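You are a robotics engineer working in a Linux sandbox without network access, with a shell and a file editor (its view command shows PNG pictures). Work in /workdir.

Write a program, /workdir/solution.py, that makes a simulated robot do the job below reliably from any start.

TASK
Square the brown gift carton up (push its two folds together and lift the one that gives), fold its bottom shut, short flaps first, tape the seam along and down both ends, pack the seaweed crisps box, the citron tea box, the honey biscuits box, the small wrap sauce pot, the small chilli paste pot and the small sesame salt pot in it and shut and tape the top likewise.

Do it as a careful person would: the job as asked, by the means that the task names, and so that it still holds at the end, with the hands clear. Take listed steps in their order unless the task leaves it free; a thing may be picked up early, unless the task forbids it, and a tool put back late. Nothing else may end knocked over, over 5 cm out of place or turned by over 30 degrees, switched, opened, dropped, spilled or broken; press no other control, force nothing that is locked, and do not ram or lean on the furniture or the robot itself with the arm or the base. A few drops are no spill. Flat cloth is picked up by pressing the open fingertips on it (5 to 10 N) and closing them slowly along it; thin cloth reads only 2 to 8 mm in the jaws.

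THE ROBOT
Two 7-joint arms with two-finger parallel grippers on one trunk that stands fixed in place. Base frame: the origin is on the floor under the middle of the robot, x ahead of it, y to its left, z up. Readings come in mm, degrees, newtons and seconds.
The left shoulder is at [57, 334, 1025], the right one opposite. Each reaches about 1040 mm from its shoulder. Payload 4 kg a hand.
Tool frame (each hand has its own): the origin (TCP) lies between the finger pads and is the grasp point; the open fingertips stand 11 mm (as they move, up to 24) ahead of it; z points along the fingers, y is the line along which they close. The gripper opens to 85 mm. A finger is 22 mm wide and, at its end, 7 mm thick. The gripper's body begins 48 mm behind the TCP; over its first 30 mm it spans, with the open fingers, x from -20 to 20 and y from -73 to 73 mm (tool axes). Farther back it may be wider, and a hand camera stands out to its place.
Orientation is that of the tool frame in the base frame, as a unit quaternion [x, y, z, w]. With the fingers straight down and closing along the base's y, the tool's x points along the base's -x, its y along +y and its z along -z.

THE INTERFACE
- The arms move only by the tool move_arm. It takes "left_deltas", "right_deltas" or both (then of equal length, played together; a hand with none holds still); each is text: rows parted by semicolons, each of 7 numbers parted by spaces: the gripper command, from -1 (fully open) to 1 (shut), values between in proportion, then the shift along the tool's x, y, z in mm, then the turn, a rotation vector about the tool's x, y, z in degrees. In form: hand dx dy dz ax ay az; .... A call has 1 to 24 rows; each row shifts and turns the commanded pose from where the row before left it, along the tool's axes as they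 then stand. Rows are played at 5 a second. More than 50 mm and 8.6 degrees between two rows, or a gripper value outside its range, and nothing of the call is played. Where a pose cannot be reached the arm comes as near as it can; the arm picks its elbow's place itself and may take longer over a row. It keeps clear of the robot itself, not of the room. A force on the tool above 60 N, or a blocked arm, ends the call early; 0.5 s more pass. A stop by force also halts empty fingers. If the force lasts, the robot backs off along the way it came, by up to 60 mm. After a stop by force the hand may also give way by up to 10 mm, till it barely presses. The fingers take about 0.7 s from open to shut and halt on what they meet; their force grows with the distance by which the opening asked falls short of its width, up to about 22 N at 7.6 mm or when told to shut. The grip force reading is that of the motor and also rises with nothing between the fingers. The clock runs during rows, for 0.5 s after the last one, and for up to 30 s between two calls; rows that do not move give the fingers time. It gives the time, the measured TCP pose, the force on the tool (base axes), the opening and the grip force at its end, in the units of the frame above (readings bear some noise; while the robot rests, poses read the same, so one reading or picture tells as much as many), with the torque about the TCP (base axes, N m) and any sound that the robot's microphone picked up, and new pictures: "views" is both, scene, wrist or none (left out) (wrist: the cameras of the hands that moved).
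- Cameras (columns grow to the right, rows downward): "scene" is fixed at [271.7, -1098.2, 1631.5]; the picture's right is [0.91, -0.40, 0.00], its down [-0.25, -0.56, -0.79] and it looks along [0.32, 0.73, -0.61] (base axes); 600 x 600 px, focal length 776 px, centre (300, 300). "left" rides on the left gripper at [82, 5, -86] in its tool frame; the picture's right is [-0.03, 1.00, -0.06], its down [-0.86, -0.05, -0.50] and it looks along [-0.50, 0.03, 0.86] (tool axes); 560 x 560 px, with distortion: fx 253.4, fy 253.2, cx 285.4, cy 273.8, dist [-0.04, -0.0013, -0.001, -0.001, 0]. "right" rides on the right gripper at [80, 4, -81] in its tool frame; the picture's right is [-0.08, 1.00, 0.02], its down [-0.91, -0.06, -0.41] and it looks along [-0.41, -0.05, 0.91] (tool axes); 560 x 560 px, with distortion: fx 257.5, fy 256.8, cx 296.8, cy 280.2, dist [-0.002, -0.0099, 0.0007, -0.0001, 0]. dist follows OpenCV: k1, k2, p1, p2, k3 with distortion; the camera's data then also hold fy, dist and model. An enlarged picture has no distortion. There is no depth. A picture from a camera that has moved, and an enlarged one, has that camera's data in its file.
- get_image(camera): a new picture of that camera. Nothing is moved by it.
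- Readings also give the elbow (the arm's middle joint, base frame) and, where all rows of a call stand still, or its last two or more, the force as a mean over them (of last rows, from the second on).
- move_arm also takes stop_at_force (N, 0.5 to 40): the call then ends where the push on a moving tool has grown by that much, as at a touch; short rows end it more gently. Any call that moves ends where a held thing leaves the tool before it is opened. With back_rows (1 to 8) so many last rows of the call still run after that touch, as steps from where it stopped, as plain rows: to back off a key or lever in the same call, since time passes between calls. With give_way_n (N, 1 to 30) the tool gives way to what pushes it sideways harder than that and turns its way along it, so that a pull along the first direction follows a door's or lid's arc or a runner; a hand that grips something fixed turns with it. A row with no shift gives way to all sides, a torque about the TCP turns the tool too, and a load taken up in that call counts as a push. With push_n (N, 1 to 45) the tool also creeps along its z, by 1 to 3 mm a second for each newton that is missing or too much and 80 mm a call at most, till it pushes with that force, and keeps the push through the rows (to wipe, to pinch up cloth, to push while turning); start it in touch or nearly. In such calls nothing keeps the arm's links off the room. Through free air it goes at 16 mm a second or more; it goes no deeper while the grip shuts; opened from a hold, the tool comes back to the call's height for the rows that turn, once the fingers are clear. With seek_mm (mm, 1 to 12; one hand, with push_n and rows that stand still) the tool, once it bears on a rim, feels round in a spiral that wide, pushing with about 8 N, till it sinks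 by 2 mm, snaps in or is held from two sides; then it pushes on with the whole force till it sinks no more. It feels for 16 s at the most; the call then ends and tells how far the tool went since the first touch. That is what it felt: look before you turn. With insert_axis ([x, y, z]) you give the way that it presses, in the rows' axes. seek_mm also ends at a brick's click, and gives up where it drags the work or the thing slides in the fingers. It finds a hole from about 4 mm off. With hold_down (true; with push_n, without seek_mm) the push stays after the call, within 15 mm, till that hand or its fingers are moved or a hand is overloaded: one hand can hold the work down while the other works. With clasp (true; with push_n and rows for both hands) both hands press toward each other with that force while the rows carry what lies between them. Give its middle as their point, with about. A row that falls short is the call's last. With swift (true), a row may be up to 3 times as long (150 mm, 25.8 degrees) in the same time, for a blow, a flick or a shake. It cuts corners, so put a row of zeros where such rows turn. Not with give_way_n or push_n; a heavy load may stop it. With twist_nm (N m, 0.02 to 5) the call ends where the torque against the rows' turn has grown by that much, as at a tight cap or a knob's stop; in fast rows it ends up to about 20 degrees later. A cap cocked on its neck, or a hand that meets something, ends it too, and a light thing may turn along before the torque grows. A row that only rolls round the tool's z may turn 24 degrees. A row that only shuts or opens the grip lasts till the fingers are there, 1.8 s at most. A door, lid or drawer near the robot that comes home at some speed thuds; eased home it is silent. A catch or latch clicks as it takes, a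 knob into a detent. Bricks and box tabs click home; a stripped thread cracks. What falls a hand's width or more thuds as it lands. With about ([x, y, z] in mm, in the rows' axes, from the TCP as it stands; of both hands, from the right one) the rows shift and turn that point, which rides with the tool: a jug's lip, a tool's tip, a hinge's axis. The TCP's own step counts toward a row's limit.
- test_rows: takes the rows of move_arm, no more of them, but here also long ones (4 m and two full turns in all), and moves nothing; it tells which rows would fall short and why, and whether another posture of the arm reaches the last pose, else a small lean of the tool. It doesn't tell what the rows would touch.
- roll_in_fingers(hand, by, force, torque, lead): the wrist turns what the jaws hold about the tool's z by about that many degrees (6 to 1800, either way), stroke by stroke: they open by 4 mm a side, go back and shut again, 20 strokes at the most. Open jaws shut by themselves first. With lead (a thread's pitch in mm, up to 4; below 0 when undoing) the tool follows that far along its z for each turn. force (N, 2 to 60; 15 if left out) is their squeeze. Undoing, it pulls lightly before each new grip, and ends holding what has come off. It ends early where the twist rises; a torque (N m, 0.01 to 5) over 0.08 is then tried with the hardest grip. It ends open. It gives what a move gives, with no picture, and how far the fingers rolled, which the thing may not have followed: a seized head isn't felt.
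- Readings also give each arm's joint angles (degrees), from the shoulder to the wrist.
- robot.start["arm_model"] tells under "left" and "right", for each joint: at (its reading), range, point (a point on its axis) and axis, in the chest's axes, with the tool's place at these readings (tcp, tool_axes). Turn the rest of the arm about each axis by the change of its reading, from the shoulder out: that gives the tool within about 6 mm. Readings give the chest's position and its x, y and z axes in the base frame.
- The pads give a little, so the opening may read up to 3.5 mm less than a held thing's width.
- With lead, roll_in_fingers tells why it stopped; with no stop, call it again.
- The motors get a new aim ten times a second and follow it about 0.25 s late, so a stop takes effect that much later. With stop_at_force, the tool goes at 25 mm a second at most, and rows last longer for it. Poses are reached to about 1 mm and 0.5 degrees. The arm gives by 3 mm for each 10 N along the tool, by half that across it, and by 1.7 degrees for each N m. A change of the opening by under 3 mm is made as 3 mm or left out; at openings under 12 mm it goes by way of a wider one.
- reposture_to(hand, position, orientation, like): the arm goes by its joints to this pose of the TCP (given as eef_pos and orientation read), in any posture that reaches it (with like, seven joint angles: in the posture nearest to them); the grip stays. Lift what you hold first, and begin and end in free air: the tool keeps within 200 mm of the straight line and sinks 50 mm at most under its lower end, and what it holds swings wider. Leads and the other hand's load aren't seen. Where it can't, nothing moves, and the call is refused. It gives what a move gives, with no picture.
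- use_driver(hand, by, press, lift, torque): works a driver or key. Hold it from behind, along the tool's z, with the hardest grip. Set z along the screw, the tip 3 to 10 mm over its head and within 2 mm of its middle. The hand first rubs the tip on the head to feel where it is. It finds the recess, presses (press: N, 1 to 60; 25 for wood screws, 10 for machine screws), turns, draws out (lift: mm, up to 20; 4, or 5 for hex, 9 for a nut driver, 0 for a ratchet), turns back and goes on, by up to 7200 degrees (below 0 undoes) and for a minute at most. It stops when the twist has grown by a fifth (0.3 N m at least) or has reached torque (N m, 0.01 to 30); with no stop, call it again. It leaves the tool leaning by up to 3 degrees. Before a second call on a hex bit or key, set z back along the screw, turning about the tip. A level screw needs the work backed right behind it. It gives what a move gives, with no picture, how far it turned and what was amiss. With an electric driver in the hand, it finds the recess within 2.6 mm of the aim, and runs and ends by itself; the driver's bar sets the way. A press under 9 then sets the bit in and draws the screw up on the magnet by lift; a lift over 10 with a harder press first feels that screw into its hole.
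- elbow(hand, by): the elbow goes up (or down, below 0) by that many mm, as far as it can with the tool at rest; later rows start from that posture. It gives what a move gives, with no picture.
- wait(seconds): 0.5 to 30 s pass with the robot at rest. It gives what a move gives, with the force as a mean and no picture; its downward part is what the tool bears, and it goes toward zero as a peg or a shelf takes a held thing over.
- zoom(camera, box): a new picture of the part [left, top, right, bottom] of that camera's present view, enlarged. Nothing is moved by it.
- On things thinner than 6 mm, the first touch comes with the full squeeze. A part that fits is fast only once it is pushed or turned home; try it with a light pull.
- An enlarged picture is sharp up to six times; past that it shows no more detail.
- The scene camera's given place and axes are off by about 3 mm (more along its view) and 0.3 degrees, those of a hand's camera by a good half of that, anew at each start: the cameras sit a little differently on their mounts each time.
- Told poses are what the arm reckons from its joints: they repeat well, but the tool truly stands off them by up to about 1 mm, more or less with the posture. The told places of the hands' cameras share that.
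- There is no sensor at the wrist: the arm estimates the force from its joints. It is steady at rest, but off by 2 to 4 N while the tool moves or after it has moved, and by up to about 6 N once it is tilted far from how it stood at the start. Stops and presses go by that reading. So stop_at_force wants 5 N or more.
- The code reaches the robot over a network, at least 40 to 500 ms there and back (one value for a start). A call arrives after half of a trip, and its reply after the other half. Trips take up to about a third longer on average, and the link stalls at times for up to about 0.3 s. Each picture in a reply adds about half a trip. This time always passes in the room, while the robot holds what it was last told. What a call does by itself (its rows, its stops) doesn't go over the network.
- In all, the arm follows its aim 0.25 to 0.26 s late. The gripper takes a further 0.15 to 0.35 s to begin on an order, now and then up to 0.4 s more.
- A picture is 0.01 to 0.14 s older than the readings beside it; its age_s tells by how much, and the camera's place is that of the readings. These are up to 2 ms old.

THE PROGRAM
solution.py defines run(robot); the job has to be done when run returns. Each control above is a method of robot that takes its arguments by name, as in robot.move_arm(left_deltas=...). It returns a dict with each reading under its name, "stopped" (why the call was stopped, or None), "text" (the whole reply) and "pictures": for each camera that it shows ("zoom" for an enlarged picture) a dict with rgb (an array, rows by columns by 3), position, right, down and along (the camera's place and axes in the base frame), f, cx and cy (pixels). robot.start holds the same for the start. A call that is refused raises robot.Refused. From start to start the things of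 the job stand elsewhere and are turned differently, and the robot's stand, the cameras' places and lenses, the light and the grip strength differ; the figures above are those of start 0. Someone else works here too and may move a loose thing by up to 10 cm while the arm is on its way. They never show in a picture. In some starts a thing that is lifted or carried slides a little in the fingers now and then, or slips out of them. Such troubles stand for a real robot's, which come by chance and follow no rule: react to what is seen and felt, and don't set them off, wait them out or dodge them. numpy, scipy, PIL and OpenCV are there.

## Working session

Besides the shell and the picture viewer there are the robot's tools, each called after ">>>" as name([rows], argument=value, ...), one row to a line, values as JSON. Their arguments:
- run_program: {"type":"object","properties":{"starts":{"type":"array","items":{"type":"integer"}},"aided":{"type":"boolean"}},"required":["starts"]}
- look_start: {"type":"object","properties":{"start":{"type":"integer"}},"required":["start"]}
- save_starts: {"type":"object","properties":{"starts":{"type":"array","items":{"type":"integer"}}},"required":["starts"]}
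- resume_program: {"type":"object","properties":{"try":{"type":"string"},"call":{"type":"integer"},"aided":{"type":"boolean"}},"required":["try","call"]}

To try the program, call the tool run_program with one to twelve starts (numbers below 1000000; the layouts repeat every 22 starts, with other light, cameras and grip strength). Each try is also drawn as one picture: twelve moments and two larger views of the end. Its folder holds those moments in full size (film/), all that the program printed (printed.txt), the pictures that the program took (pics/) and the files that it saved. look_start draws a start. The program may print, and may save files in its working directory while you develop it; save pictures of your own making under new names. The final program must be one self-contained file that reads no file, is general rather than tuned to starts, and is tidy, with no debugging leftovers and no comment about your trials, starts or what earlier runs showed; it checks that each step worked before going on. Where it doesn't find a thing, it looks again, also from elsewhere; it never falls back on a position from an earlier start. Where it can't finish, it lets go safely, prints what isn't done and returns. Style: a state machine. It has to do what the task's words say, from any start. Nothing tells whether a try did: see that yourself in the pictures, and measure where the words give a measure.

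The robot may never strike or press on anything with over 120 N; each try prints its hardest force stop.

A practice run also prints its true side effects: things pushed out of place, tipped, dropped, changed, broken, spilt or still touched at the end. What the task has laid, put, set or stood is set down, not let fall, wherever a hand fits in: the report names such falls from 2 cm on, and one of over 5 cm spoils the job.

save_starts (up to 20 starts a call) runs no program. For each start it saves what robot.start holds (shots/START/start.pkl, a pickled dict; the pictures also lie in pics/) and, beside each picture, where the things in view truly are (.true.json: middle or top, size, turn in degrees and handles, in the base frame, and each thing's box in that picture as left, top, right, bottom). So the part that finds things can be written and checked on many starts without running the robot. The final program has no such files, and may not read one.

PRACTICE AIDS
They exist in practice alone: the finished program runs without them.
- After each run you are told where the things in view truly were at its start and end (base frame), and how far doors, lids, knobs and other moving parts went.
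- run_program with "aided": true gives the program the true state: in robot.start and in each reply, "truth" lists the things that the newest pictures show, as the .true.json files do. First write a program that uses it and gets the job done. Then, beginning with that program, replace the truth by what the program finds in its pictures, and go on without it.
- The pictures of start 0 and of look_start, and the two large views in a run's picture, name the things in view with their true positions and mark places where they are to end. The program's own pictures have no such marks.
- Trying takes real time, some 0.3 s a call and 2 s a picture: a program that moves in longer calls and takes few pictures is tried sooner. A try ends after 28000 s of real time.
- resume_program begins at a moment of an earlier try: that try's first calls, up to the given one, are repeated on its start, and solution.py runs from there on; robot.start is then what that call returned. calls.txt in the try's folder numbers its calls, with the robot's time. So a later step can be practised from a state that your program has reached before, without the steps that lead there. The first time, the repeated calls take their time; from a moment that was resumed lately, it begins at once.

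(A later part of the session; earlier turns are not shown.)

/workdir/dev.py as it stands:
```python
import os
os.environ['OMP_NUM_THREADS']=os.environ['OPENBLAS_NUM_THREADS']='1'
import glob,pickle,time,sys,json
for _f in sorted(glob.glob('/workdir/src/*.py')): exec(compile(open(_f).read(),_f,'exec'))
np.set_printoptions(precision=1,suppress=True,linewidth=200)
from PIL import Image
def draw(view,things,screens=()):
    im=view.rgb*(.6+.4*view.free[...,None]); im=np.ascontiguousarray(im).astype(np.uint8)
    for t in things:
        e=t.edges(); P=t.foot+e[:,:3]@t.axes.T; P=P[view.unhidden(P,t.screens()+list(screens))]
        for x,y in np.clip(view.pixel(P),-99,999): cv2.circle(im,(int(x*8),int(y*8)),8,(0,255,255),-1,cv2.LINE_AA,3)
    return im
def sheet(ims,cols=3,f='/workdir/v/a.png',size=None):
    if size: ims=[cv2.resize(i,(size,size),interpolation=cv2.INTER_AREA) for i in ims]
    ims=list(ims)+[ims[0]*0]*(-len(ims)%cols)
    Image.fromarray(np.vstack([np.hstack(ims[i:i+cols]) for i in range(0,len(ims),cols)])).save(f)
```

View /workdir/v/a.png

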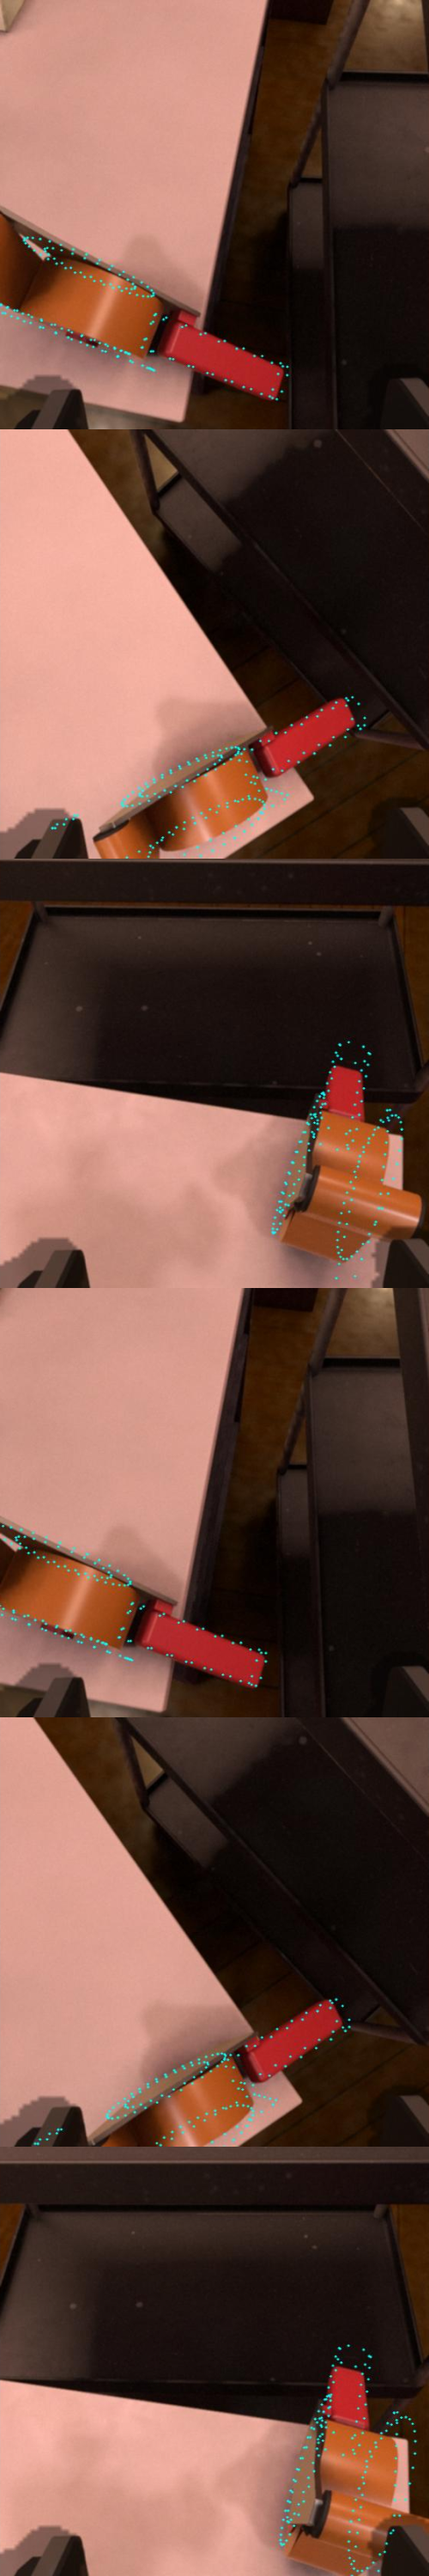

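```bash
cd /workdir && sed -n 395,640p src/f_job.py
```

```text
        def way(tilt, roll):
            pose = self.combing('near', -62, tilt, roll)[-1]
            return [shifted(pose, 120 * UP), pose]

        choice = self.plan('left', way, ((42, 50, 34, 58), (180, 0)), self.solids(carton), width=85)
        self.reach('left', way(*choice), 85)
        rig.go('left', way(*choice)[1], step=8)
        for depth in (12,) if carton.sealed else (22, 15):
            rig.bear('left', -UP, depth)
        carton.angle.update(near=90, far=90)
        self.expect('left', way(*choice)[1], 'the long flaps do not lie flat')
        return 'take_gun'

    # ---- taping

    def gun_pose(self, along, height, lean, grip):
        """The hand's pose that puts the roller's middle over the seam; lean swings the handle to the left."""
        position, axes = grip
        gun = self.carton.axes @ np.column_stack([(sind(lean), 0, -cosd(lean)), (cosd(lean), 0, sind(lean)), -Y])
        return self.carton.top(along, 0, height) + gun @ (position - Gun.ROLLER), gun @ axes

    def grasp_gun(self, grip, then=None):
        rig, gun = self.rig, self.gun
        choice = self.plan('right', gun.way_down, ((grip,), CANTS), self.solids(gun, self.table), width=50, fussy=6)
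        self.reach('right', gun.way_down(*choice, short=True), 50, alone=False, then=then)
        self.confirm(gun, 'right')
        rig.creep('right', gun.way_down(*choice, short=True)[1])
        rig.jaws(right=29)
        rig.go('right', *[shifted(rig.aim['right'], gun.axes @ (8, 0, z)) for z in (0, -7)], step=3)
        self.take('right', gun, 22)
        self.grip, self.cant = choice

    def let_gun_go(self):
        self.release('right', 50)
        self.rig.go('right', *self.gun.way_down(self.grip, self.cant, short=True)[::-1], step=15)

    def take_gun(self):
        rig = self.rig

        def taping(tilt):
            return [self.gun_pose(*stage, Gun.grip(tilt)) for stage in TAPE_WAY]

        def merit(tilt):
            solids = self.solids(self.gun, self.table)
            picking = rig.best('right', self.gun.way_down, ((Gun.grip(tilt),), CANTS), solids, 50, fussy=6)[1]
            return picking + sum(rig.best('right', taping, ((tilt + droop,),), solids, 22)[1] for droop in (0, 9)) - abs(tilt - 22)

        tilt = max((22, 17, 27, 12), key=merit)
        self.grasp_gun(Gun.grip(tilt), taping(tilt))
        rig.shift('right', 70 * UP, step=10)
        return 'tape'

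    def tape(self):
        """Up the right wall, along the seam and down the left wall; the left hand steadies the carton."""
        rig, carton = self.rig, self.carton
        right, wall, top = carton.axes[:, 0], 108.5 + Gun.ROLLER_RADIUS, Gun.ROLLER_RADIUS
        self.reach('right', [self.gun_pose(*stage, self.grip) for stage in TAPE_WAY], alone=False, others=NO_BALLS)
        grip = Gun.seen_grip(rig.view('right', masked=False), rig.pose('right'), self.grip)
        roller = grip[1].T @ (Gun.ROLLER - grip[0])

        def lead(*stages, **options):
            rig.go('right', *[self.gun_pose(*stage, grip) for stage in stages], **options)
            return rig.lag('right', roller)

        def press(push, free):
            rig.bear('right', push, 7.5 - np.clip(free @ push, -2.5, 2.5), roller, loose=True)

        lead((wall + 25, -46, -52))
        press(-right, lead((wall + 5, -46, -52), step=5))
        rig.shift('right', 44 * UP, step=4)
        position, axes = rig.pose('right')
        carton.foot = carton.foot + ((position + axes @ roller - carton.top(wall - 2)) @ right) * right
        lead((wall + 6, -2, -52), (wall + 6, top + 14, -30), step=8, twist=5)
        for _ in range(4):
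            free = lead((97, top + 16, 5), (97, top + 9, 5), step=8, twist=5)
            held_back = lead((97, top - 7, 5), step=3) - free
            if held_back @ right < max(2.5, 0.8 * held_back @ UP):
                break
            rig.shift('right', 15 * UP, step=5)
            carton.foot = carton.foot - 7 * right
        else:
            raise Trouble('the roller slides off the end of the carton')
        rig.shift('right', -10 * right, step=4)
        press(-UP, free)
        rig.shift('right', -110 * right, step=4)
        self.guesses = [deepcopy(carton)]
        self.guesses[0].sealed = True
        rig.shift('left', 60 * UP - 20 * right, step=10)
        self.park('left')
        press(-UP, free)
        rig.shift('right', -75 * right, step=4)
        lead((-98, top + 8, 5), (-wall - 6, top + 8, 45), (-wall - 8, -7, 80), step=8, twist=5)

        def steady(along, across, tilt, swing, roll):
            pose = touching(carton.top(along, across), leaning(self.homeward('left', carton.foot, swing), tilt, roll), -UP, 30)
            return [shifted(pose, 70 * UP), shifted(pose, 3 * UP)]

        ranges = (-15, -45, -70, 20), (0, -20, -35, -50), (35, 45, 27), (0, -20, 20, -40), (0, 180)
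        for _ in range(6):
            if rig.best('left', steady, ranges, self.solids(carton), 30, 20, rig.balls('right'))[1] > -15:
                break
            rig.swivel('right')
        choice = self.plan('left', steady, ranges, self.solids(carton), width=30, wanted=20, others=rig.balls('right'))
        self.reach('left', steady(*choice), 30, alone=False)
        rig.go('left', steady(*choice)[1], step=10)
        rig.bear('left', -UP, 13)
        press(right, rig.lag('right', roller))
        rig.go('right', *[shifted(rig.aim['right'], rise * UP) for rise in (7, -41)], step=3)
        lead((-wall - 3, -48, 80), step=4)
        rig.shift('left', 50 * UP, step=10)
        self.park('left')
        lead((-wall - 3, -52, 55), (-wall - 3, -52, 30), (-wall - 60, -40, 30), step=6, twist=3)
        lead(TAPE_WAY[-1])
        return 'stow_gun'

    def stow_gun(self):
        rig, home = self.rig, self.gun_home or self.gun
        above, down = home.way_down(self.grip, self.cant)
        self.reach('right', [above, down], alone=False)
        rig.go('right', shifted(down, 6 * UP), step=6)
        rig.touch('right', -25 * UP)
        self.gun, self.gun_home = home, None
        self.let_gun_go()
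        return 'inspect'

    def fetch_gun(self):
        """Take up the gun that has slipped out of the hand, till it lies on its plate in its place again."""
        rig, home = self.rig, self.gun_home
        gun = self.gun = self.find_fallen_gun([self.gun.foot, home.foot, self.carton.at(0, 180, 0), self.carton.at(-200, 0, 0)])
        if gun.axes[2, 2] > 0.98 and max(norm(gun.at(x, 0, 0) - home.at(x, 0, 0)) for x in (-100, 100)) < 22:
            self.gun, self.gun_home, self.gun_astray = self.locate([home], ('right',)), None, False
            return 'inspect'

        def way(side, skew, tilt, roll):
            pose = gun.hold(side + skew, tilt, roll)
            return [backed(pose, 80), pose, shifted(pose, (175 - tilt) * UP + 25 * self.homeward('right', pose[0]))]

        ranges = RIGHTING, (0, 14, -14, 28, -28, 40, -40), (35, 20, 45, 5, -10, -25, -40), (180, 0)
        choice = self.plan('right', way, ranges, self.solids(gun, self.table) + self.table.solids()[:1], width=46, wanted=6)
        self.reach('right', way(*choice), 46)
        rig.creep('right', way(*choice)[1])
        self.take('right', gun, 30)
        side, _, tilt, roll = self.grip = choice
        position, axes = gun.hold(side, FULL_DROOP, roll)
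        rig.load['right'] = np.vstack([rig.load['right'], carried(gun.balls(), axes.T @ (gun.foot - position), axes.T @ gun.axes)])
        rig.go('right', way(*choice)[2], step=8)
        return 'lay_gun_down'

    def lay_gun_down(self):
        """Set the fetched gun down with its plate as nearly downward as the hand can turn it."""
        rig, home, (side, _, tilt, roll) = self.rig, self.gun_home, self.grip

        def way(spin, offset, cant, more):
            spot = FallenGun(home.at(*offset, 0), 0)
            spot.axes = turn(UP, home.yaw + spin)
            pose = spot.hold(cant, (tilt + FULL_DROOP) / 2 + more, roll)
            return [shifted(pose, 160 * UP), shifted(pose, 15 * UP)]

        ranges = sorted(range(-150, 181, 30), key=abs), ((0, 0), (-50, 0), (0, -40), (-50, -40)), RIGHTING[side], (-5, -17, 7)
        solids = self.solids(self.table)
        choice, merit = rig.best('right', way, (ranges[0][:1], ranges[1][:1], *ranges[2:]), solids, 40)
        if merit < (-15 if side else WORST_MERIT):
            choice = self.plan('right', way, ranges, solids, width=40, wanted=30, fussy=1)
        self.reach('right', way(*choice))
        rig.touch('right', -190 * UP, 10)
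        self.gun.foot = home.foot
        self.release('right', 46)
        rig.go('right', shifted(backed(rig.aim['right'], 60), 10 * UP), step=5)
        return 'fetch_gun'

    def check_tape(self):
        carton, views = self.carton, []
        for hand in HANDS[::-1]:
            swing = carton.yaw - 90 + 65 * SIDE[hand] - yaw_of(self.homeward(hand, carton.foot))
            views.append(self.gaze(hand, carton.top(), 150, swing, (48, 56, 42)))
        nearby = [moved(carton, carton.at(error, 0, 0), carton.yaw) for error in steps(-6, 6, 0.5)]
        if max(min(near.tape_contrast(views)) for near in nearby) < 0.15:
            print('The tape does not cover the seam and both ends; taping again.')
            return 'press_flaps'
        self.taped += 1
        return 'finish' if carton.floored else 'roll_over'

    # ---- packing

    def handling(self, hand, good, width, azimuths, tilt, lift, but):
        """The best way down to the good with this grip, as a function, and its merit."""
        def way(azimuth):
            pose = good.at(0, 0, 31), good.axes @ leaning(heading(azimuth), tilt)
            return [shifted(pose, lift * UP), pose]

        solids = self.solids(but, self.table)
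        choice, merit = self.rig.best(hand, way, (azimuths,), solids, width + 11, wanted=7, fussy=0)
        return lambda: way(*choice), merit

    def transfer_plan(self, hand, good, start, end, lift):
        """Merit, width, way to the start and way to the end of the best grip for moving the good."""
        plans = [(-np.inf,)]
        for (rank, tilt), (width, azimuths) in product(enumerate((10, -12, 18, 0, 30, -20, 40)), good.GRIPS):
            if max(plan[0] for plan in plans) < -5 - rank:
                put, merit = self.handling(hand, end, width, azimuths, tilt, lift, good)
                if merit > WORST_MERIT:
                    fetch, more = self.handling(hand, start, width, azimuths, tilt, 80, good)
                    plans.append((merit + more - rank, width, fetch, put))
        return max(plans, key=lambda plan: plan[0])

    def relay_spots(self, good):
        """Free places on the table between the two arms, the most promising first."""
        places = places_round(self.carton, 330, 15, (0,))
        gap = gap_to_solids(at_places([(0, 0, 20, 45), (0, 0, 125, 80)], places), self.solids(self.table, good))
        merit = np.minimum(gap - 25, 0) + 2 * np.minimum(self.inward(places) - 60, 0)
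        for hand, easy in (('left', 760), ('right', 660)):
            merit -= 0.3 * np.maximum(norm(places[:, :2] - self.rig.arm[hand].shoulder[:2]) - easy, 0)
        for _ in range(4):
            foot = places[merit.argmax(), :3]
            merit[norm(places[:, :3] - foot) < 40] = -np.inf
            for swing in (0, -35, 35, 90) if good.SWING else (0,):
                yield moved(good, foot, yaw_of(self.homeward('right', foot)) + 90 + swing)

    def is_packed(self, view):
        """Whether the view shows a good at the next free place in the carton."""
        slot = self.carton.slot(self.packed)
        foot = slot.foot
        return slot.seek([view], 12, min(slot.SWING, 10), screens=self.screens(slot)) > 0.28 and norm(slot.foot - foot) < 22

    def count_goods(self):
        """Find the goods that are still out; one that was on its way may have got into the carton after all."""
        if self.way_back and self.is_packed(self.gaze('right', self.carton.slot(self.packed).middle(), 90, slants=(5, 12, 20))):
            self.packed += 1
        self.find_all_goods([good.foot for good in self.goods if norm(good.foot - self.tray.foot) > 130])
        return 'pack' if self.goods else 'inspect'

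    def pack(self):
        """Put the next good in; what neither hand can bring alone is first passed on over the table."""
        slot = self.carton.slot(self.packed)
        kind, lift = type(slot), 197 + self.carton.foot[2] - slot.foot[2]
        goods = sorted((good for good in self.goods if isinstance(good, kind)), key=lambda good: good.foot[1])

        def plans():
            for good in goods:
                for hand in HANDS[::-1]:
                    yield *self.transfer_plan(hand, good, good, slot, lift), hand, good, slot
                for spot in self.relay_spots(good):
                    onward = self.transfer_plan('right', good, spot, slot, lift)[0]
                    if onward > WORST_MERIT:
                        merit, *rest = self.transfer_plan('left', good, good, spot, 80)
```

```bash
cd /workdir && sed -n 640,770p src/f_job.py; sed -n 1,110p src/f_job.py
```

```text
                        merit, *rest = self.transfer_plan('left', good, good, spot, 80)
                        yield min(merit, onward - 3), *rest, 'left', good, spot

        best = (-np.inf,)
        for tried, plan in enumerate(plans()):
            best = max(best, plan, key=lambda plan: plan[0])
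            if best[0] > -14 - 2 * tried:
                break
        if best[0] < WORST_MERIT:
            raise Trouble('the hands have no room or reach for the next %s' % kind.NAME)
        _, width, fetch, put, hand, good, end = best
        self.pick_up(hand, good, width, fetch)
        self.reach(hand, put())
        if end is slot:
            self.confirm(self.carton, hand)
            slot.foot = self.carton.slot(self.packed).foot
        self.set_down(hand, put())
        if end is not slot:
            good.foot, good.yaw = end.foot, end.yaw
        elif self.is_packed(self.rig.view(hand, slot.middle(), 90)):
            self.goods.remove(good)
            self.packed += 1
        else:
            raise Trouble('the %s is not to be seen in the carton' % kind.NAME)
        return 'pack' if self.goods else 'inspect'

    def pick_up(self, hand, good, width, fetch):
        self.reach(hand, fetch(), min(85, width + 13))
        self.confirm(good, hand)
        self.rig.creep(hand, fetch()[1])
        self.take(hand, good, width)
        self.way_back = fetch()
        self.rig.go(hand, fetch()[0], step=15)
        if self.rig.grip_force(hand) < 0.2:
            self.rig.load[hand] = NO_BALLS
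            raise Trouble('the %s has not come up with the hand' % good.NAME)

    def set_down(self, hand, way):
        """Lower the good till it stands; on the last stretch it may slide in the fingers."""
        rig = self.rig
        rig.go(hand, shifted(way[1], 45 * UP), step=15)
        rig.creep(hand, shifted(way[1], 14 * UP))
        rig.load[hand] = NO_BALLS
        rig.go(hand, shifted(way[1], -2 * UP), step=3, stop_at_force=7)
        self.release(hand, rig.width(hand) + 8)
        rig.go(hand, way[0], step=15)

    # ---- ending and recovering

    def finish(self):
        for hand in HANDS:
            self.park(hand)

    def put_down(self):
        """Set down whatever is still held, and note where anything was lost."""
        rig = self.rig
        for hand, thing in list(self.held.items()):
            if thing is self.gun:
                self.gun_home, self.gun_astray = self.gun_home or deepcopy(thing), True
            if not len(rig.load[hand]):
                thing.foot = np.append(rig.pose(hand)[0][:2], thing.foot[2])
                self.release(hand, min(85, rig.opening[hand] + 10))
            elif thing is self.gun:
                self.park('left')
                self.withdraw(hand)
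                if isinstance(thing, FallenGun):
                    self.lay_gun_down()
                else:
                    self.stow_gun()
                    self.gun_home = deepcopy(self.gun)
            else:
                self.withdraw(hand)
                self.reach(hand, self.way_back)
                self.set_down(hand, self.way_back)

    def recover(self, state):
        """Get the hands free and clear after a Trouble; gives the state from which to try again."""
        rig = self.rig
        if state == 'survey':
            return state
        if state == 'fold_long_flaps' and rig.opening['left'] < 1:
            rig.jaws(left=14)
        if state != 'take_gun' or self.held:
            self.withdraw('left')
        self.put_down()
        self.withdraw('right')
        if self.gun_astray:
            with suppress(Trouble):
                self.find_carton()
            return 'fetch_gun'
        if state in ('draw_gun_aside', 'take_gun', 'stow_gun'):
            self.gun = self.locate([self.gun], ('right',))
        return state if state == 'take_gun' else 'inspect'

    def give_up(self):
        """Let go safely: what cannot be put back is lowered onto whatever is under it."""
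        with suppress(Trouble, self.rig.robot.Refused):
            self.put_down()
        for hand in HANDS:
            with suppress(Trouble, self.rig.robot.Refused):
                if hand in self.held:
                    self.rig.touch(hand, (self.table.foot[2] - self.rig.pose(hand)[0][2]) * UP)
                    self.release(hand, min(85, self.rig.width(hand) + 12))
                if self.table:
                    self.withdraw(hand)

    def undone(self):
        squared = isinstance(self.carton, Carton) and self.carton.angle['corner'] >= 79
        parts = {'squaring the carton up': squared, 'shutting and taping its bottom': self.taped > 0,
                 'packing %d of the six goods' % (6 - self.packed): self.packed == 6,
                 'shutting and taping its top': self.taped > 1, 'putting the tape gun back': not self.gun_home}
        return [part for part, done in parts.items() if not done]


def run(robot):
    job, state, failed, visits = Job(robot), 'survey', False, Counter()
    while state:
        stage = state, job.taped, job.packed
        visits[stage] += 1
        if visits[stage] > (20 if state == 'inspect' else 10):
            break
        try:
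            state, failed = job.recover(state) if failed else getattr(job, state)(), False
        except (Trouble, robot.Refused) as trouble:
            print('Trouble in %s: %s' % (state, trouble))
            failed = True
    if state:
        job.give_up()
    print('Not done: %s.' % '; '.join(job.undone()) if job.undone() else 'The carton is packed, shut and taped.')
# ---------------------------------------------------------------- the job

FOLD_CONTACT = {'left': (9, 3.7), 'right': (20, 9.3)}
FOLD_LEANS, FOLD_GAP = (20, 32, 44), 7
TAPE_WAY = ((175, -15, -52), (120, -46, -52), (120, 15, -30), (100, 12, 5), (-95, 12, 5), (-125, 15, 45),
            (-120, -48, 80), (-125, -52, 30), (-190, 40, 30))
CANTS, FULL_DROOP = (0, -10, 10), 48
RIGHTING = {0: CANTS, 90: (50,), -90: (-50,), 180: (76, -76)}


def fold_pose(flat, hand, lean, gap=0):
    """Shut fingers with one corner at the crease of a fold; pushed flat, the fold would only jam."""
    out, away = SIDE[hand] * flat.axes[:, 0], flat.axes[:, 1]
    slope, height = FOLD_CONTACT[hand]
    axes = frame((-UP * cosd(slope) - out * sind(slope)) * cosd(lean) + away * sind(lean), out * cosd(slope) - UP * sind(slope))
    corner = axes @ (-11, -7 * np.sign(axes[2, 1]), fingertip(0))
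    return flat.at(SIDE[hand] * (185 + gap), 0, height) - corner, axes


def swung(flat, corner):
    """How far the right fold has swung from where it lay when the carton is opened to this angle."""
    proud = CARD * min(1, corner / 60)
    return flat.axes @ (160 * cosd(corner) + proud * sind(corner) - 160, 0, 160 * sind(corner) - proud * cosd(corner) - 5.6)


class Job(Bench):
    """The states of the work. Each gives the name of the next one."""

    def __init__(self, robot):
        super().__init__(robot)
        self.grip = self.cant = self.gun_home = self.way_back = None
        self.surveys = self.slides = self.taped = 0
        self.gun_astray = False

    # ---- looking

    def survey(self):
        rig, views, aside = self.rig, [], 50 * (0, 1, -1)[self.surveys % 3]
        self.surveys += 1
        unknown = [block((900, 0, 440), (1100, 3000, 880)), block((1100, 0, 900), (660, 3000, 300))]
        for hand, across in (('right', -560), ('right', -290), ('left', 200), ('left', -20)):
            axes = leaning(unit(self.homeward(hand, np.array([560, across, 0])) - X), 27)
            pose = np.array([570, across + aside, 1150]) - axes @ EYE, axes
            rig.approach(hand, [pose, pose], unknown)
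            views.append(rig.view(hand))
        flat = FlatCarton((650, -280, 740), -95)
        flat.seek(views, (150, 320), 45, rise=True)
        _, y, z = flat.foot
        self.table, self.sign = Table((490, y, z), 0), Sign((880, y, z), -90)
        self.tray, self.gun, self.carton = Tray((680, y + 380, z), 0), Gun((700, y - 280, z), 0), flat
        for thing, reach, swing in ((self.table, (110, 0), 20), (self.sign, (130, 220), 45), (self.tray, 170, 90), (self.gun, 170, 70)):
            thing.seek(views, reach, swing)
        for thing in self.things():
            if thing.score < thing.SURE:
                raise Trouble('the %s is not to be found' % thing.NAME)
        self.table.ends = [(thing.foot - self.table.foot) @ self.table.axes[:, 1] + more for thing, more in ((self.gun, -170), (self.tray, 400))]
        self.find_all_goods([])
        return 'make_room'

    def inspect(self):
        """See how the carton stands, and go on with what is due."""
        carton = self.find_carton()
        if isinstance(carton, FlatCarton):
            return 'make_room'
        if carton.lying:
            return 'square_up' if carton.angle['corner'] < 79 and not self.taped else 'roll_over'
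        if carton.sealed:
            return 'check_tape' if self.taped == carton.floored else 'roll_over'
        if self.work_site()[1] > 25:
            return 'bring_back'
        if carton.floored and self.packed < 6:
            return 'count_goods'
        if carton.angle['near'] > 20:
            return 'press_flaps' if carton.angle['far'] > 25 else 'fold_long_flaps'
        return 'fold_short_flaps'

    # ---- squaring up

    def make_room(self):
        """Slide the flat carton to where both hands can get at its folds."""
        rig, flat = self.rig, self.carton
        places = places_round(flat, 80, 10, flat.yaw + steps(-30, 30, 5))
        change = places - np.append(flat.foot, flat.yaw)
        solids, rim = self.solids(flat, self.table), outline(FlatCarton.shape(flat)[0], 25)[::2, :4] * (1, 1, 0, 0) + (0, 0, 12, 0)
        merit = -norm(change * (0.04, 0.04, 0, 0.1)) - 6 * 2 ** self.slides * change.any(1)
        merit -= 0.5 * np.maximum(np.abs(places[:, 3] + 88) - 14, 0)
        merit += np.minimum(self.inward(at_places([(-185, 0, 0, 0), (15, -48, 0, 0), (185, 0, 0, 0)], places)).min(1) - 85, 0)
        for share in (0.5, 1):
            merit += 3 * np.minimum(gap_to_solids(at_places(rim, places - (1 - share) * change), solids) - 8, 0)
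        for hand in HANDS:
            merits = []
            for lean in FOLD_LEANS:
                pose = fold_pose(FlatCarton((0, 0, 0), 0), hand, lean, FOLD_GAP)
                gap = gap_to_solids(at_places(carried(hand_balls(0), *pose), places), solids)
                merits.append(2 * np.minimum(gap - 9, 0) - 0.4 * self.strain(hand, [backed(pose, 310)[0]], places))
            merit += np.max(merits, 0)
        change = change[merit.argmax()]
        if merit.max() < -25 and not self.gun_home:
            return 'draw_gun_aside'
        if not change.any():
            return 'open_up'

        def slid(share):
            return moved(flat, flat.foot + share * change[:3], flat.yaw + share * change[3])

        def way(hand, tilt, swing):
            axes = leaning(self.homeward(hand, flat.foot, SIDE[hand] * swing), tilt)
            poses = [touching(slid(share).at(140 * SIDE[hand], 0, 16), axes, -UP) for share in (0, 0.5, 1)]
            return [shifted(poses[0], 110 * UP), *poses, shifted(poses[-1], 60 * UP)]
```

```bash
cd /workdir && cat harness.py && ls *.py | tr '\n' ' ' && ls runs/*/v_*search.pkl | wc -l
```

```text
# dev harness: logging, overlays, checkpoints
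from dev import *
import dev,traceback
T0=time.time(); N=[0]; TRUTH={}; FRESH=[]; SPENT=Counter()
def log(*a): print(re.sub(r'(?<=\[) +| +(?=\])|(?<=\S ) +','',' '.join(map(str,a))),file=open('log.txt','a'))
_call=Rig.call
def call(s,name,**k):
    t=time.time()
    try: r=_call(s,name,**k)
    except s.robot.Refused as e: log('   REFUSED',name,k.get('hand'),str(e)[:200]); N[0]-=1; raise
    finally: N[0]+=1; SPENT[name]+=time.time()-t
    line=[f'{x.name}:{x.lineno}' for x in traceback.extract_stack() if 'f_job' in x.filename or 'solution' in x.filename][-1:]
    heard=[l for l in r['text'].split('\n') if l.startswith('heard')]
    hs=[h for h in HANDS if h+'_deltas' in k or k.get('hand')==h]
    print(N[0],name[:4],*line,*[f"{h[0]} p{s.pose(h)[0]} lag{s.lag(h) if name=='move_arm' else ''} F{s.force(h)} w{s.width(h):.1f}/{s.reading[h+'_gripper_force']} q{np.degrees(s.posture(h)).round().astype(int)}" for h in hs],*heard,r.get('stopped') or '',file=open('moves.txt','a'))
    if heard: log('  ',N[0],*line,*heard)
    if r.get('truth') and name=='zoom':
        FRESH[:]=[t['name'].replace('brown gift ','') for t in r['truth']]; TRUTH.update(zip(FRESH,r['truth']))
    return r
Rig.call=call
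_vi=View.__init__
def vi(s,p,b): _vi(s,p,b); s.raw=(p,b); s.n=N[0]
View.__init__=vi
def angles(): return ' '.join(''.join(w[0] for w in k.split()[1:3])+'=%g'%TRUTH[k]['now'] for k in sorted(FRESH,key=lambda k:k.split()[:0:-1]) if abs(TRUTH[k].get('now',0))>1.5 and 'back wall' not in k)
def error(t):
    if not FRESH: return ''
    if isinstance(t,Carton):
        for a,b in(('carton left wall','carton right wall'),('carton','carton back wall')):
            if a in FRESH and b in FRESH: return 'err %s '%(t.middle()-(np.array(TRUTH[a]['centre'])+TRUTH[b]['centre'])/2)+angles()
        return angles()
    if isinstance(t,FlatCarton) and 'carton' in FRESH: C=TRUTH['carton']; return 'err %s'%(t.foot-C['centre']-80*heading(C['yaw'])+2*UP)
    C=[TRUTH[k] for k in FRESH if k.endswith(t.NAME) and 'goal' not in k]
    if C: C=min(C,key=lambda c:norm(t.foot-c['centre'])); return 'err %s %.0f'%(t.foot-[*C['centre'][:2],C['foot_top_z'][0]],(t.yaw-C['yaw']+90)%180-90)
    return ''
VIEWS=[]; _view=Rig.view
def view(s,*a,**k): VIEWS.append(_view(s,*a,**k)); return VIEWS[-1]
Rig.view=view
def keep(tag,things,before=None):
    if VIEWS:
        sheet([draw(v,things) for v in VIEWS],len(VIEWS),'o_%03d_%s.jpg'%(N[0],tag))
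        pickle.dump(([v.raw for v in VIEWS],things,before,{k:TRUTH[k] for k in FRESH}),open('v_%03d_%s.pkl'%(N[0],tag),'wb'))
    VIEWS.clear()
def say(tag,t): log('  ',N[0],tag,t.NAME,t.foot,'%.1f'%t.yaw,'s=%.2f'%t.score,*['%s=%.0f'%(k[0],v) for k,v in t.angle.items() if abs(v)>1.5],error(t))
LAST=[None]; _seek=Thing.seek
def seek(s,*a,**k): LAST[0]=s; return _seek(s,*a,**k)
Thing.seek=seek
def wrap(name):
    f=getattr(Bench,name)
    def g(s,t,*a,**k):
        VIEWS.clear(); before=deepcopy(t); r=None
        try: r=f(s,t,*a,**k); return r
        finally: o=r if isinstance(r,Thing) else LAST[0]; say(name,o); keep(name,[o],before)
    setattr(Bench,name,g)
wrap('locate'); wrap('confirm')
_se=FallenGun.search
def se(s,views,*a):
    before=deepcopy(s); r=_se(s,views,*a); T=TRUTH.get('red tape gun') if 'red tape gun' in FRESH else None
    log('  ',N[0],'search %.2f'%s.score,s.at(-94,-16.5,29),Rotation.from_matrix(s.axes).as_euler('ZYX',degrees=True),T and (T['handles'],T['yaw'],T.get('tilt')))
    VIEWS[:]=views; keep('search',[s],(before,a[:2])); return r
FallenGun.search=se
_ip=Job.is_packed
def ip(s,v):
    r=_ip(s,v); say('packed %s'%r,LAST[0]); VIEWS[:]=[v]; keep('packed',[LAST[0]]); return r
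Job.is_packed=ip
_plan=Bench.plan
def plan(s,hand,way,*a,**k):
    c=_plan(s,hand,way,*a,**k)
    if '_gun' in way.__qualname__: log('   plan',c)
    return c
Bench.plan=plan
def restore(robot,folder,n):
    job,state=pickle.load(open(f'/workdir/runs/{folder}/ck_{n:03d}.pkl','rb')); job.rig.robot=robot; N[0]=n; return job,state
def checkpoint(job,state):
    robot,job.rig.robot=job.rig.robot,None; pickle.dump((job,state),open('ck_%03d.pkl'%N[0],'wb')); job.rig.robot=robot
    log(N[0],state.upper(),'t=%.0f real=%.0f'%(job.rig.reading['time'],time.time()-T0))
def steps_of(robot,resume=None,count=99,state=None,fix=None,troubles=3,until=None):
    job,st=restore(robot,*resume) if resume else (Job(robot),'survey'); state=state or st
    if fix: fix(job)
    failed=state.startswith('!'); state=state.strip('!'); visits=Counter()
    while state and count and state!=until:
        checkpoint(job,'!'*failed+state); count-=1; was=state; visits[state,job.taped,job.packed]+=1
        if visits[state,job.taped,job.packed]>(20 if state=='inspect' else 10): break
        try: state,failed=job.recover(state) if failed else getattr(job,state)(),False
        except Exception as e:
            log('FAILED',N[0],repr(e)[:150],*[f'{x.name}:{x.lineno}' for x in traceback.extract_tb(e.__traceback__)][1:]); failed=True; troubles-=1
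            if not troubles or 'gun is not to be' in str(e) or not isinstance(e,(Trouble,robot.Refused)): break
        finally:
            if was=='survey':
                log('  survey',*['%s %.2f'%(t.NAME[-3:],t.score)+(' '+error(t) if error(t) and max(map(abs,map(float,re.findall(r'-?[\d.]+',error(t))[:3])))>3 else '') for t in job.things()])
            keep(was,job.things())
    checkpoint(job,'!'*failed+(state or 'end'))
    return job
def probe(job,tag='',cams=('scene',),save=False):
    rig=job.rig; seen={}
    for c in cams:
        r=rig.call('get_image',camera=c); seen.update({t['name'].replace('brown gift ',''):t for t in r['truth']})
        if save: Image.fromarray(r['pictures'][c]['rgb']).save('p_%03d_%s.jpg'%(N[0],c))
    FRESH[:]=list(seen); TRUTH.update(seen); C=job.carton; A=C.axes
    at=''
    for k in('carton','carton back wall'):
        if k in seen: at+=' %s'%((np.array(seen[k]['centre'])-C.foot)@A)+(' y%.0f'%(seen[k]['yaw']-C.yaw) if k=='carton' else '')
    log('  P',N[0],tag,angles(),at,*[f"{h[0]} lag{rig.lag(h)@A} F{rig.force(h)@A}" for h in HANDS])
def stepwise(job,cams=('scene',),every=3):
    """every listed pose becomes a call of its own, followed by a probe"""
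    mv=Rig.move
    def move(s,paths,**k):
        n=len(list(paths.values())[0])
        for i in range(0,n,every):
            r=mv(s,{h:list(p)[i:i+every] for h,p in paths.items()},**k)
            if max(norm(s.lag(h)) for h in HANDS)>1.6: probe(job,[x.lineno for x in traceback.extract_stack() if 'f_job' in x.filename][-1],cams)
        return r
    Rig.move=move
def gunshot(job,tag=''):
    rig=job.rig; v=rig.view('right'); VIEWS.pop(); p,A=rig.pose('right'); g,G=job.grip; R=A@G.T; o=p-R@g; t=TRUTH.get('red tape gun')
    c,h=[(np.array(x)-o)@R for x in (t['centre'],t['handles'][0])]
    pickle.dump((v.raw,(p,A),job.grip,c,h),open('g_%03d.pkl'%N[0],'wb'))
    log('  G',N[0],tag,c,h,'th%.1f'%np.degrees(np.arctan2(h[2]-c[2],c[0]-h[0])),rig.reading['right_gripper_force'])
_sg=Gun.seen_grip
def sg(v,pose,grip):
    try: return _sg(v,pose,grip)
    finally:
        t=TRUTH.get('red tape gun'); th=''; c=h=None
        if t: R=pose[1]@grip[1].T; c,h=[(np.array(x)-pose[0])@R+grip[0] for x in (t['centre'],t['handles'][0])]; th='true %s %.1f'%(c,np.degrees(np.arctan2(h[2]-c[2],c[0]-h[0])))
        pickle.dump((v.raw,pose,grip,c,h),open('g_%03d.pkl'%N[0],'wb')); log('  ',N[0],'grip',Gun.note[0],'s=%.2f'%Gun.note[1],th)
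Gun.seen_grip=staticmethod(sg)

def dropping(robot,plan):
    """dev only: let go of the gun part way through the given carries; plan maps (state,taped) to a count"""
    rnd=np.random.default_rng(int(abs(robot.start['right_eef_pos'][0])*10)); tr=Rig.travel; plan=Counter(plan)
    def travel(s,hand,way,pose):
        fr=sys._getframe(3); key=fr.f_code.co_name,getattr(fr.f_locals.get('self'),'taped',0)
        if hand=='right' and len(s.load[hand]) and plan[key]>0:
            plan[key]-=1; way=way[:max(2,int(len(way)*rnd.uniform(.1,.95)))]; p,R=s.arm[hand].forward(way[-1])[:2]
            tr(s,hand,way,(p[0],R[0])); s.load[hand]=NO_BALLS; s.jaws(right=60); s.call('wait',seconds=1.5); log('DROPPED',N[0],p[0])
            raise Trouble('dropped')
        return tr(s,hand,way,pose)
    Rig.travel=travel
build.py cf.py conf.py cp.py cs.py db.py dev.py dry.py drystubs.py e1.py ed.py fg.py fmap.py gf.py gt.py harness.py lib.py mont.py nips.py os.py pk.py plan.py refit.py sealed.py sh1.py solution.py t1.py t2.py tab.py tc.py tl.py top.py toproll.py tp.py tw.py why.py 143
```

```bash
cd /workdir && cat fg.py; cat ed.py; cat dev.py; cat py; sed -n 1,178p src/c_sight.py
```

```text
from dev import *
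class FG(Gun):
    """The gun in whatever way it has come to rest."""
    HANDLE, SURE = block((-88, -16.5, 29), (126, 21, 28)), 0.3
    axes = np.eye(3)

    def edges(self):
        rims = [circle((x, y, z), radius, 9) for x, y, radius in ((36, 10, 52.5), (141.5, -50.5, 12)) for z in (5, 55)]
        plate = line((139, -56, 0), (100, -45, 0), (-38, -33, 0), (-38, 25, 0), (68, 25, 0), (146, -46, 0), spacing=11)
        return np.vstack([outline(self.HANDLE, 18), *rims, circle((36, 10, 55), 37, 9), plate])

    def rate_poses(self, views, reds, centres, rotations, blur):
        """For each pose of the handle, how well its red outline and the gun's edges show in the views."""
        edges, spins, total = self.edges(), rotations.transpose(0, 2, 1), 0
        points, directions = centres[:, None] + (edges[:, :3] - self.HANDLE.centre) @ spins, edges[:, 3:] @ spins
        spine = centres[:, None] + steps(-60, 60, 15)[:, None] * spins[:, :1]
        for view, red in zip(views, reds):
            ray = unit(centres[:, None] - view.eye)
            side = np.cross(spins[:, :1], ray)
            half = np.abs(unit(side) @ rotations) @ self.HANDLE.half[:, None]
            for sign, inside in product((-1, 1), (-1, 1)):
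                total += inside / 10 * (view.read(red, spine + sign * unit(side) * (half - inside * (1.5 * blur + 2))) * norm(side)).mean(1)
            total += (view.match(points, directions, blur) * norm(np.cross(directions, ray))).mean(1)
        return total / len(views)

    def search(self, views, reach, random):
        """Climb from many poses that put the handle on something red, dropping the poorer ones as they go."""
        reds = [np.clip(2.5 * np.log((view.rgb[..., 0] + 5) / (view.rgb[..., 1] + 15)) - 1.1, 0, 1) * view.free for view in views]
        spots = self.middle() + reach * random.uniform(-1, 1, (300, 1000, 3))
        redness = sum(view.read(red, spots) for view, red in zip(views, reds))
        centres = np.repeat(spots.reshape(-1, 3)[np.argsort(-redness, None)[:200]], 60, 0)
        rotations = Rotation.random(len(centres), random).as_matrix()
        for blur, count in zip(np.geomspace(7, 0.8, 7), (400, 200, 80, 30, 12, 6, 3)):
            scores = self.rate_poses(views, reds, centres, rotations, blur)
            keep = np.argsort(-scores)[:count]
            centres, rotations, scores = centres[keep], rotations[keep], scores[keep]
            for _ in range(50):
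                change = blur * random.normal(size=(count, 6)) * (random.random((count, 6)) < 0.5) * random.exponential(1, (count, 1))
                tried = centres + (rotations @ change[:, :3, None])[..., 0] * (0.8, 0.4, 0.4), rotations @ Rotation.from_rotvec(change[:, 3:] * (0.04, 0.01, 0.01)).as_matrix()
                rated = self.rate_poses(views, reds, *tried, blur)
                better = rated > scores
                centres[better], rotations[better], scores[better] = tried[0][better], tried[1][better], rated[better]
        best = scores.argmax()
        self.axes, self.score = rotations[best], scores[best]
        self.foot = centres[best] - self.axes @ self.HANDLE.centre
        self.reds=reds
if __name__=='__main__':
    ims=[]
    for f in sys.argv[1:]:
        raws,things,before,truth=pickle.load(open(f,'rb'))
        views=[View(*r) for r in raws[:3]]
        for seed in range(3):
            g=FG(before[0].foot,0); t=time.time(); g.search(views,260,np.random.default_rng(seed))
            T=truth.get('red tape gun')
            print(f[5:],'%.2f'%g.score,g.at(*g.HANDLE.centre),Rotation.from_matrix(g.axes).as_euler('ZYX',degrees=True),'%.0fs'%(time.time()-t),T and (T['handles'],T['yaw'],T.get('tilt')))
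        ims+=[draw(v,[g]) for v in views[:2]]+[np.dstack([g.reds[0]*255]*3).astype(np.uint8)]
    sheet(ims,6,size=280)
def sub(p,a,b,n=1):
    p='/workdir/'+({'a':'src/a_base.py','b':'src/b_robot.py','c':'src/c_sight.py','d':'src/d_things.py','e':'src/e_bench.py','f':'src/f_job.py'}.get(p,p)); s=open(p).read()
    assert s.count(a)==n,(s.count(a),a); open(p,'w').write(s.replace(a,b))
def cut(p,a,z,b):
    """replace from a up to (not including) z"""
    p='/workdir/'+({'a':'src/a_base.py','b':'src/b_robot.py','c':'src/c_sight.py','d':'src/d_things.py','e':'src/e_bench.py','f':'src/f_job.py'}.get(p,p)); s=open(p).read()
    assert s.count(a)==1,(s.count(a),a); i=s.index(a); j=s.index(z,i+1) if z else len(s); open(p,'w').write(s[:i]+b+s[j:])
def sol(body):
    open('/workdir/solution.py','w').write("import sys; sys.path.insert(0,'/workdir')\nfrom harness import *\ndef run(robot):\n"+''.join('    '+l+'\n' for l in body.strip().split('\n')))
import os
os.environ['OMP_NUM_THREADS']=os.environ['OPENBLAS_NUM_THREADS']='1'
import glob,pickle,time,sys,json
for _f in sorted(glob.glob('/workdir/src/*.py')): exec(compile(open(_f).read(),_f,'exec'))
np.set_printoptions(precision=1,suppress=True,linewidth=200)
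from PIL import Image
def draw(view,things,screens=()):
    im=view.rgb*(.6+.4*view.free[...,None]); im=np.ascontiguousarray(im).astype(np.uint8)
    for t in things:
        e=t.edges(); P=t.foot+e[:,:3]@t.axes.T; P=P[view.unhidden(P,t.screens()+list(screens))]
        for x,y in np.clip(view.pixel(P),-99,999): cv2.circle(im,(int(x*8),int(y*8)),8,(0,255,255),-1,cv2.LINE_AA,3)
    return im
def sheet(ims,cols=3,f='/workdir/v/a.png',size=None):
    if size: ims=[cv2.resize(i,(size,size),interpolation=cv2.INTER_AREA) for i in ims]
    ims=list(ims)+[ims[0]*0]*(-len(ims)%cols)
    Image.fromarray(np.vstack([np.hstack(ims[i:i+cols]) for i in range(0,len(ims),cols)])).save(f)
#!/bin/bash
cd /workdir; PYTHONPATH=/workdir:$PYTHONPATH python3 "$@"
# ---------------------------------------------------------------- sight

class View:
    """A picture without distortion, its camera, and a map of its edges that leaves out the robot."""

    def __init__(self, picture, robot_balls):
        self.rgb = picture['rgb'].astype(np.float32)
        self.eye = np.asarray(picture['position'], float)
        self.axes = np.column_stack([picture[key] for key in ('right', 'down', 'along')])
        self.focal, self.middle = picture['f'], np.array([picture['cx'], picture['cy']]) - 0.5
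        rows, columns = self.rgb.shape[:2]
        pixels = np.stack(np.meshgrid(np.arange(2, columns, 5), np.arange(2, rows, 5)), -1)
        rays = unit(np.dstack([(pixels - self.middle) / self.focal, np.ones(pixels.shape[:2])])) @ self.axes.T
        to_ball, radius = robot_balls[:, :3] - self.eye, robot_balls[:, 3] + 5
        ahead = to_ball @ self.axes[:, 2] > 25
        hidden = (rays @ to_ball[ahead].T > np.sqrt(np.abs(norm(to_ball) ** 2 - radius ** 2))[ahead]).any(-1)
        self.free = cv2.resize((~hidden).astype(np.float32), (columns, rows))
        self.red = np.clip(2.5 * np.log((self.rgb[..., 0] + 5) / (self.rgb[..., 1] + 15)) - 1.1, 0, 1) * self.free
        self.maps = {0: self.edge_map() * self.free[..., None]}

    def edge_map(self):
        """Each edge as a vector at twice the angle of its normal, of length up to 1 whatever its contrast."""
        smooth = cv2.GaussianBlur(np.log(self.rgb + 40), (0, 0), 1.1)
        gx, gy = cv2.Sobel(smooth, -1, 1, 0, scale=1 / 8), cv2.Sobel(smooth, -1, 0, 1, scale=1 / 8)
        xx, xy, yy = (gx * gx).sum(2), (gx * gy).sum(2), (gy * gy).sum(2)
        scale = cv2.dilate(xx + yy, np.ones((5, 5))) + 12 * np.median(xx + yy) + 1e-4
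        return np.dstack([(xx - yy) / scale, 2 * xy / scale])

    def pixel(self, points):
        local = (points - self.eye) @ self.axes
        return self.focal * local[..., :2] / np.maximum(local[..., 2:], 1e-2) + self.middle

    def read(self, image, points):
        """The image's values at the points; zero outside the picture."""
        pixels = np.clip(self.pixel(points), -9, 9999).astype(np.float32)
        values = cv2.remap(image, pixels.reshape(-1, pixels.shape[-2], 2), None, cv2.INTER_LINEAR)
        return values.reshape(points.shape[:-1] + image.shape[2:])

    def unhidden(self, points, solids):
        seen = np.ones(len(points), bool)
        for solid in solids:
            start, ray = (points - solid.centre) @ solid.axes, (self.eye - points) @ solid.axes + 1e-9
            a, b = (solid.half - 0.4 - start) / ray, (0.4 - solid.half - start) / ray
            seen &= np.maximum(np.minimum(a, b).max(1), 0) > np.minimum(np.maximum(a, b).min(1), 1)
        return seen

    def match(self, points, directions, blur):
        """How well the picture bears out an edge at each point (-1 to 1), within about blur mm."""
        sigma = blur * self.focal / norm(points.reshape(-1, 3)[::7].mean(0) - self.eye)
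        level = int(np.clip(np.round(2 * np.log2(sigma + 1e-3) + 1), 0, 10))
        if level not in self.maps:
            sigma = 2 ** ((level - 1) / 2)
            self.maps[level] = cv2.GaussianBlur(self.maps[0], (0, 0), sigma) * np.hypot(1, sigma / 2).item()
        edges = self.read(self.maps[level], points)
        dx, dy = np.moveaxis(self.pixel(points + directions) - self.pixel(points), -1, 0)
        agreement = (edges[..., 0] * (dy * dy - dx * dx) - edges[..., 1] * 2 * dx * dy) / (dx * dx + dy * dy + 1e-9)
        return np.tanh(1.3 * agreement)


def line(*corners, spacing=9):
    """Points along a chain of straight edges, each with its direction: rows of six numbers."""
    parts = []
    for a, b in zip(np.array(corners[:-1], float), np.array(corners[1:], float)):
        count = max(1, int(norm(b - a) / spacing))
        points = a + (b - a) * (np.arange(count)[:, None] + 0.5) / count
        parts.append(np.hstack([points, np.tile(unit(b - a), (count, 1))]))
    return np.vstack(parts)


def circle(centre, radius, spacing=7):
    angles = np.linspace(0, 360, int(2 * np.pi * radius / spacing), endpoint=False)
    return np.array([(*(centre + radius * heading(a)), *heading(a + 90)) for a in angles])


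def outline(solid, spacing=9):
    """The edges of a solid, but for very short ones."""
    parts = []
    for axis in np.flatnonzero(solid.half > 5):
        count = int(np.ceil(2 * solid.half[axis] / spacing))
        grid = np.array(list(product((2 * np.arange(count) + 1) / count - 1, (-1, 1), (-1, 1))))
        points = solid.centre + np.roll(grid, axis, 1) * solid.half @ solid.axes.T
        parts.append(np.hstack([points, np.tile(solid.axes[:, axis], (len(points), 1))]))
    return np.vstack(parts)


class Thing:
    """Something on the table: its foot point, its yaw, and its shape in its own upright frame."""
    NAME, RADIUS, SWING, BLUR, SURE = 'thing', 200, 30, 6, 0.2

    def __init__(self, foot, yaw):
        self.foot, self.yaw, self.angle, self.score = np.array(foot, float), float(yaw), {}, 0.0

    @property
    def axes(self):
        return turn(UP, self.yaw)

    def at(self, x, y, z):
        return self.foot + self.axes @ (x, y, z)

    def middle(self):
        return np.mean([solid.centre for solid in self.solids()], 0)

    def shape(self):
        """Solids that hold the thing."""
        raise NotImplementedError

    def solids(self):
        return placed(self.shape(), self.foot, self.axes)

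    def edges(self):
        return np.vstack([outline(solid) for solid in self.shape()])

    def screens(self):
        """Solids that hide its own edges."""
        return self.solids()

    def rate(self, views, places, blur, screens=()):
        """For each place (x, y, z, yaw), the share of the thing's edges that the views bear out."""
        edges, axes, screens = self.edges(), self.axes, self.screens() + list(screens)
        spins = Rotation.from_rotvec(np.radians(places[:, 3:]) * UP).as_matrix().transpose(0, 2, 1)
        total, seen, expected = np.zeros(len(places)), np.zeros(len(places)), 1
        for view in views:
            shown = edges[view.unhidden(self.foot + edges[:, :3] @ axes.T, screens)]
            shown = shown[np.random.default_rng(0).permutation(len(shown))[:max(70, 120000 // len(places))]]
            weights = norm(np.cross(unit(self.foot + shown[:, :3] @ axes.T - view.eye), shown[:, 3:] @ axes.T))
            expected += weights.sum()
            for first in range(0, len(places) if len(shown) else 0, 4000):
                part = slice(first, first + 4000)
                points = shown[:, :3] @ spins[part] + places[part, None, :3]
                total[part] += view.match(points, shown[:, 3:] @ spins[part], blur) @ weights
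                seen[part] += view.read(view.free, points) @ weights
        return total / (0.7 * seen + 0.3 * expected)

    def settle(self, views, blurs=(3, 1.5, 0.7), rise=False, screens=()):
        """Move the thing to where it fits best nearby; with rise, also up or down."""
        lever = np.radians(norm(self.edges()[:, :2]).max())
        moves = np.array(list(product((0, -1, 1), (0, -1, 1), (0, -1, 1) if rise else (0,), (0, -1 / lever, 1 / lever))))
        for blur in blurs:
            for _ in range(6):
                places = np.append(self.foot, self.yaw) + np.vstack([moves * blur / 3, moves * blur])
                scores = self.rate(views, places, blur, screens)
                best = scores.argmax()
                self.foot, self.yaw, self.score = places[best, :3], places[best, 3], scores[best]
                if best == 0:
                    break
        return self.score

    def seek(self, views, reach, swing, rise=False, screens=()):
        """Search within reach (x, y) and swing of the thing's present place."""
        blur, lever = self.BLUR, np.radians(norm(self.edges()[:, :2]).mean())
        spans = [np.unique(steps(-r, r, 1.5 * blur)) for r in np.broadcast_to(reach, 2)]
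        moves = np.array(list(product(*spans, (0,), np.unique(steps(-swing, swing, 1.7 * blur / lever)))))
        starts = [np.append(self.foot, self.yaw)]
        places = starts[0] + moves
        scores = self.rate(views, places, blur, screens)
        for _ in range(4):
            starts.append(places[scores.argmax()])
            scores[norm((places - starts[-1]) * (1, 1, 1, lever)) < 3 * blur] = -9
        fits = []
        for place in starts:
            self.foot, self.yaw = place[:3], place[3]
            self.settle(views, (0.6 * blur, 1.5), rise, screens)
            fits.append((self.score, self.foot, self.yaw))
        self.score, self.foot, self.yaw = max(fits, key=lambda fit: fit[0])
        return self.settle(views, (0.7,), rise, screens)

    def tune(self, views, name, values, blur=1.2, screens=()):
        """Set one of the thing's own angles to the value that fits best."""
        scores = []
        for self.angle[name] in values:
            scores.append(self.rate(views, np.append(self.foot, self.yaw)[None], blur, screens)[0])
        self.angle[name] = values[int(np.argmax(scores))]
        return self.angle[name]

    def refine(self, views):
        """Fit the thing's own angles, if it has any."""
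```

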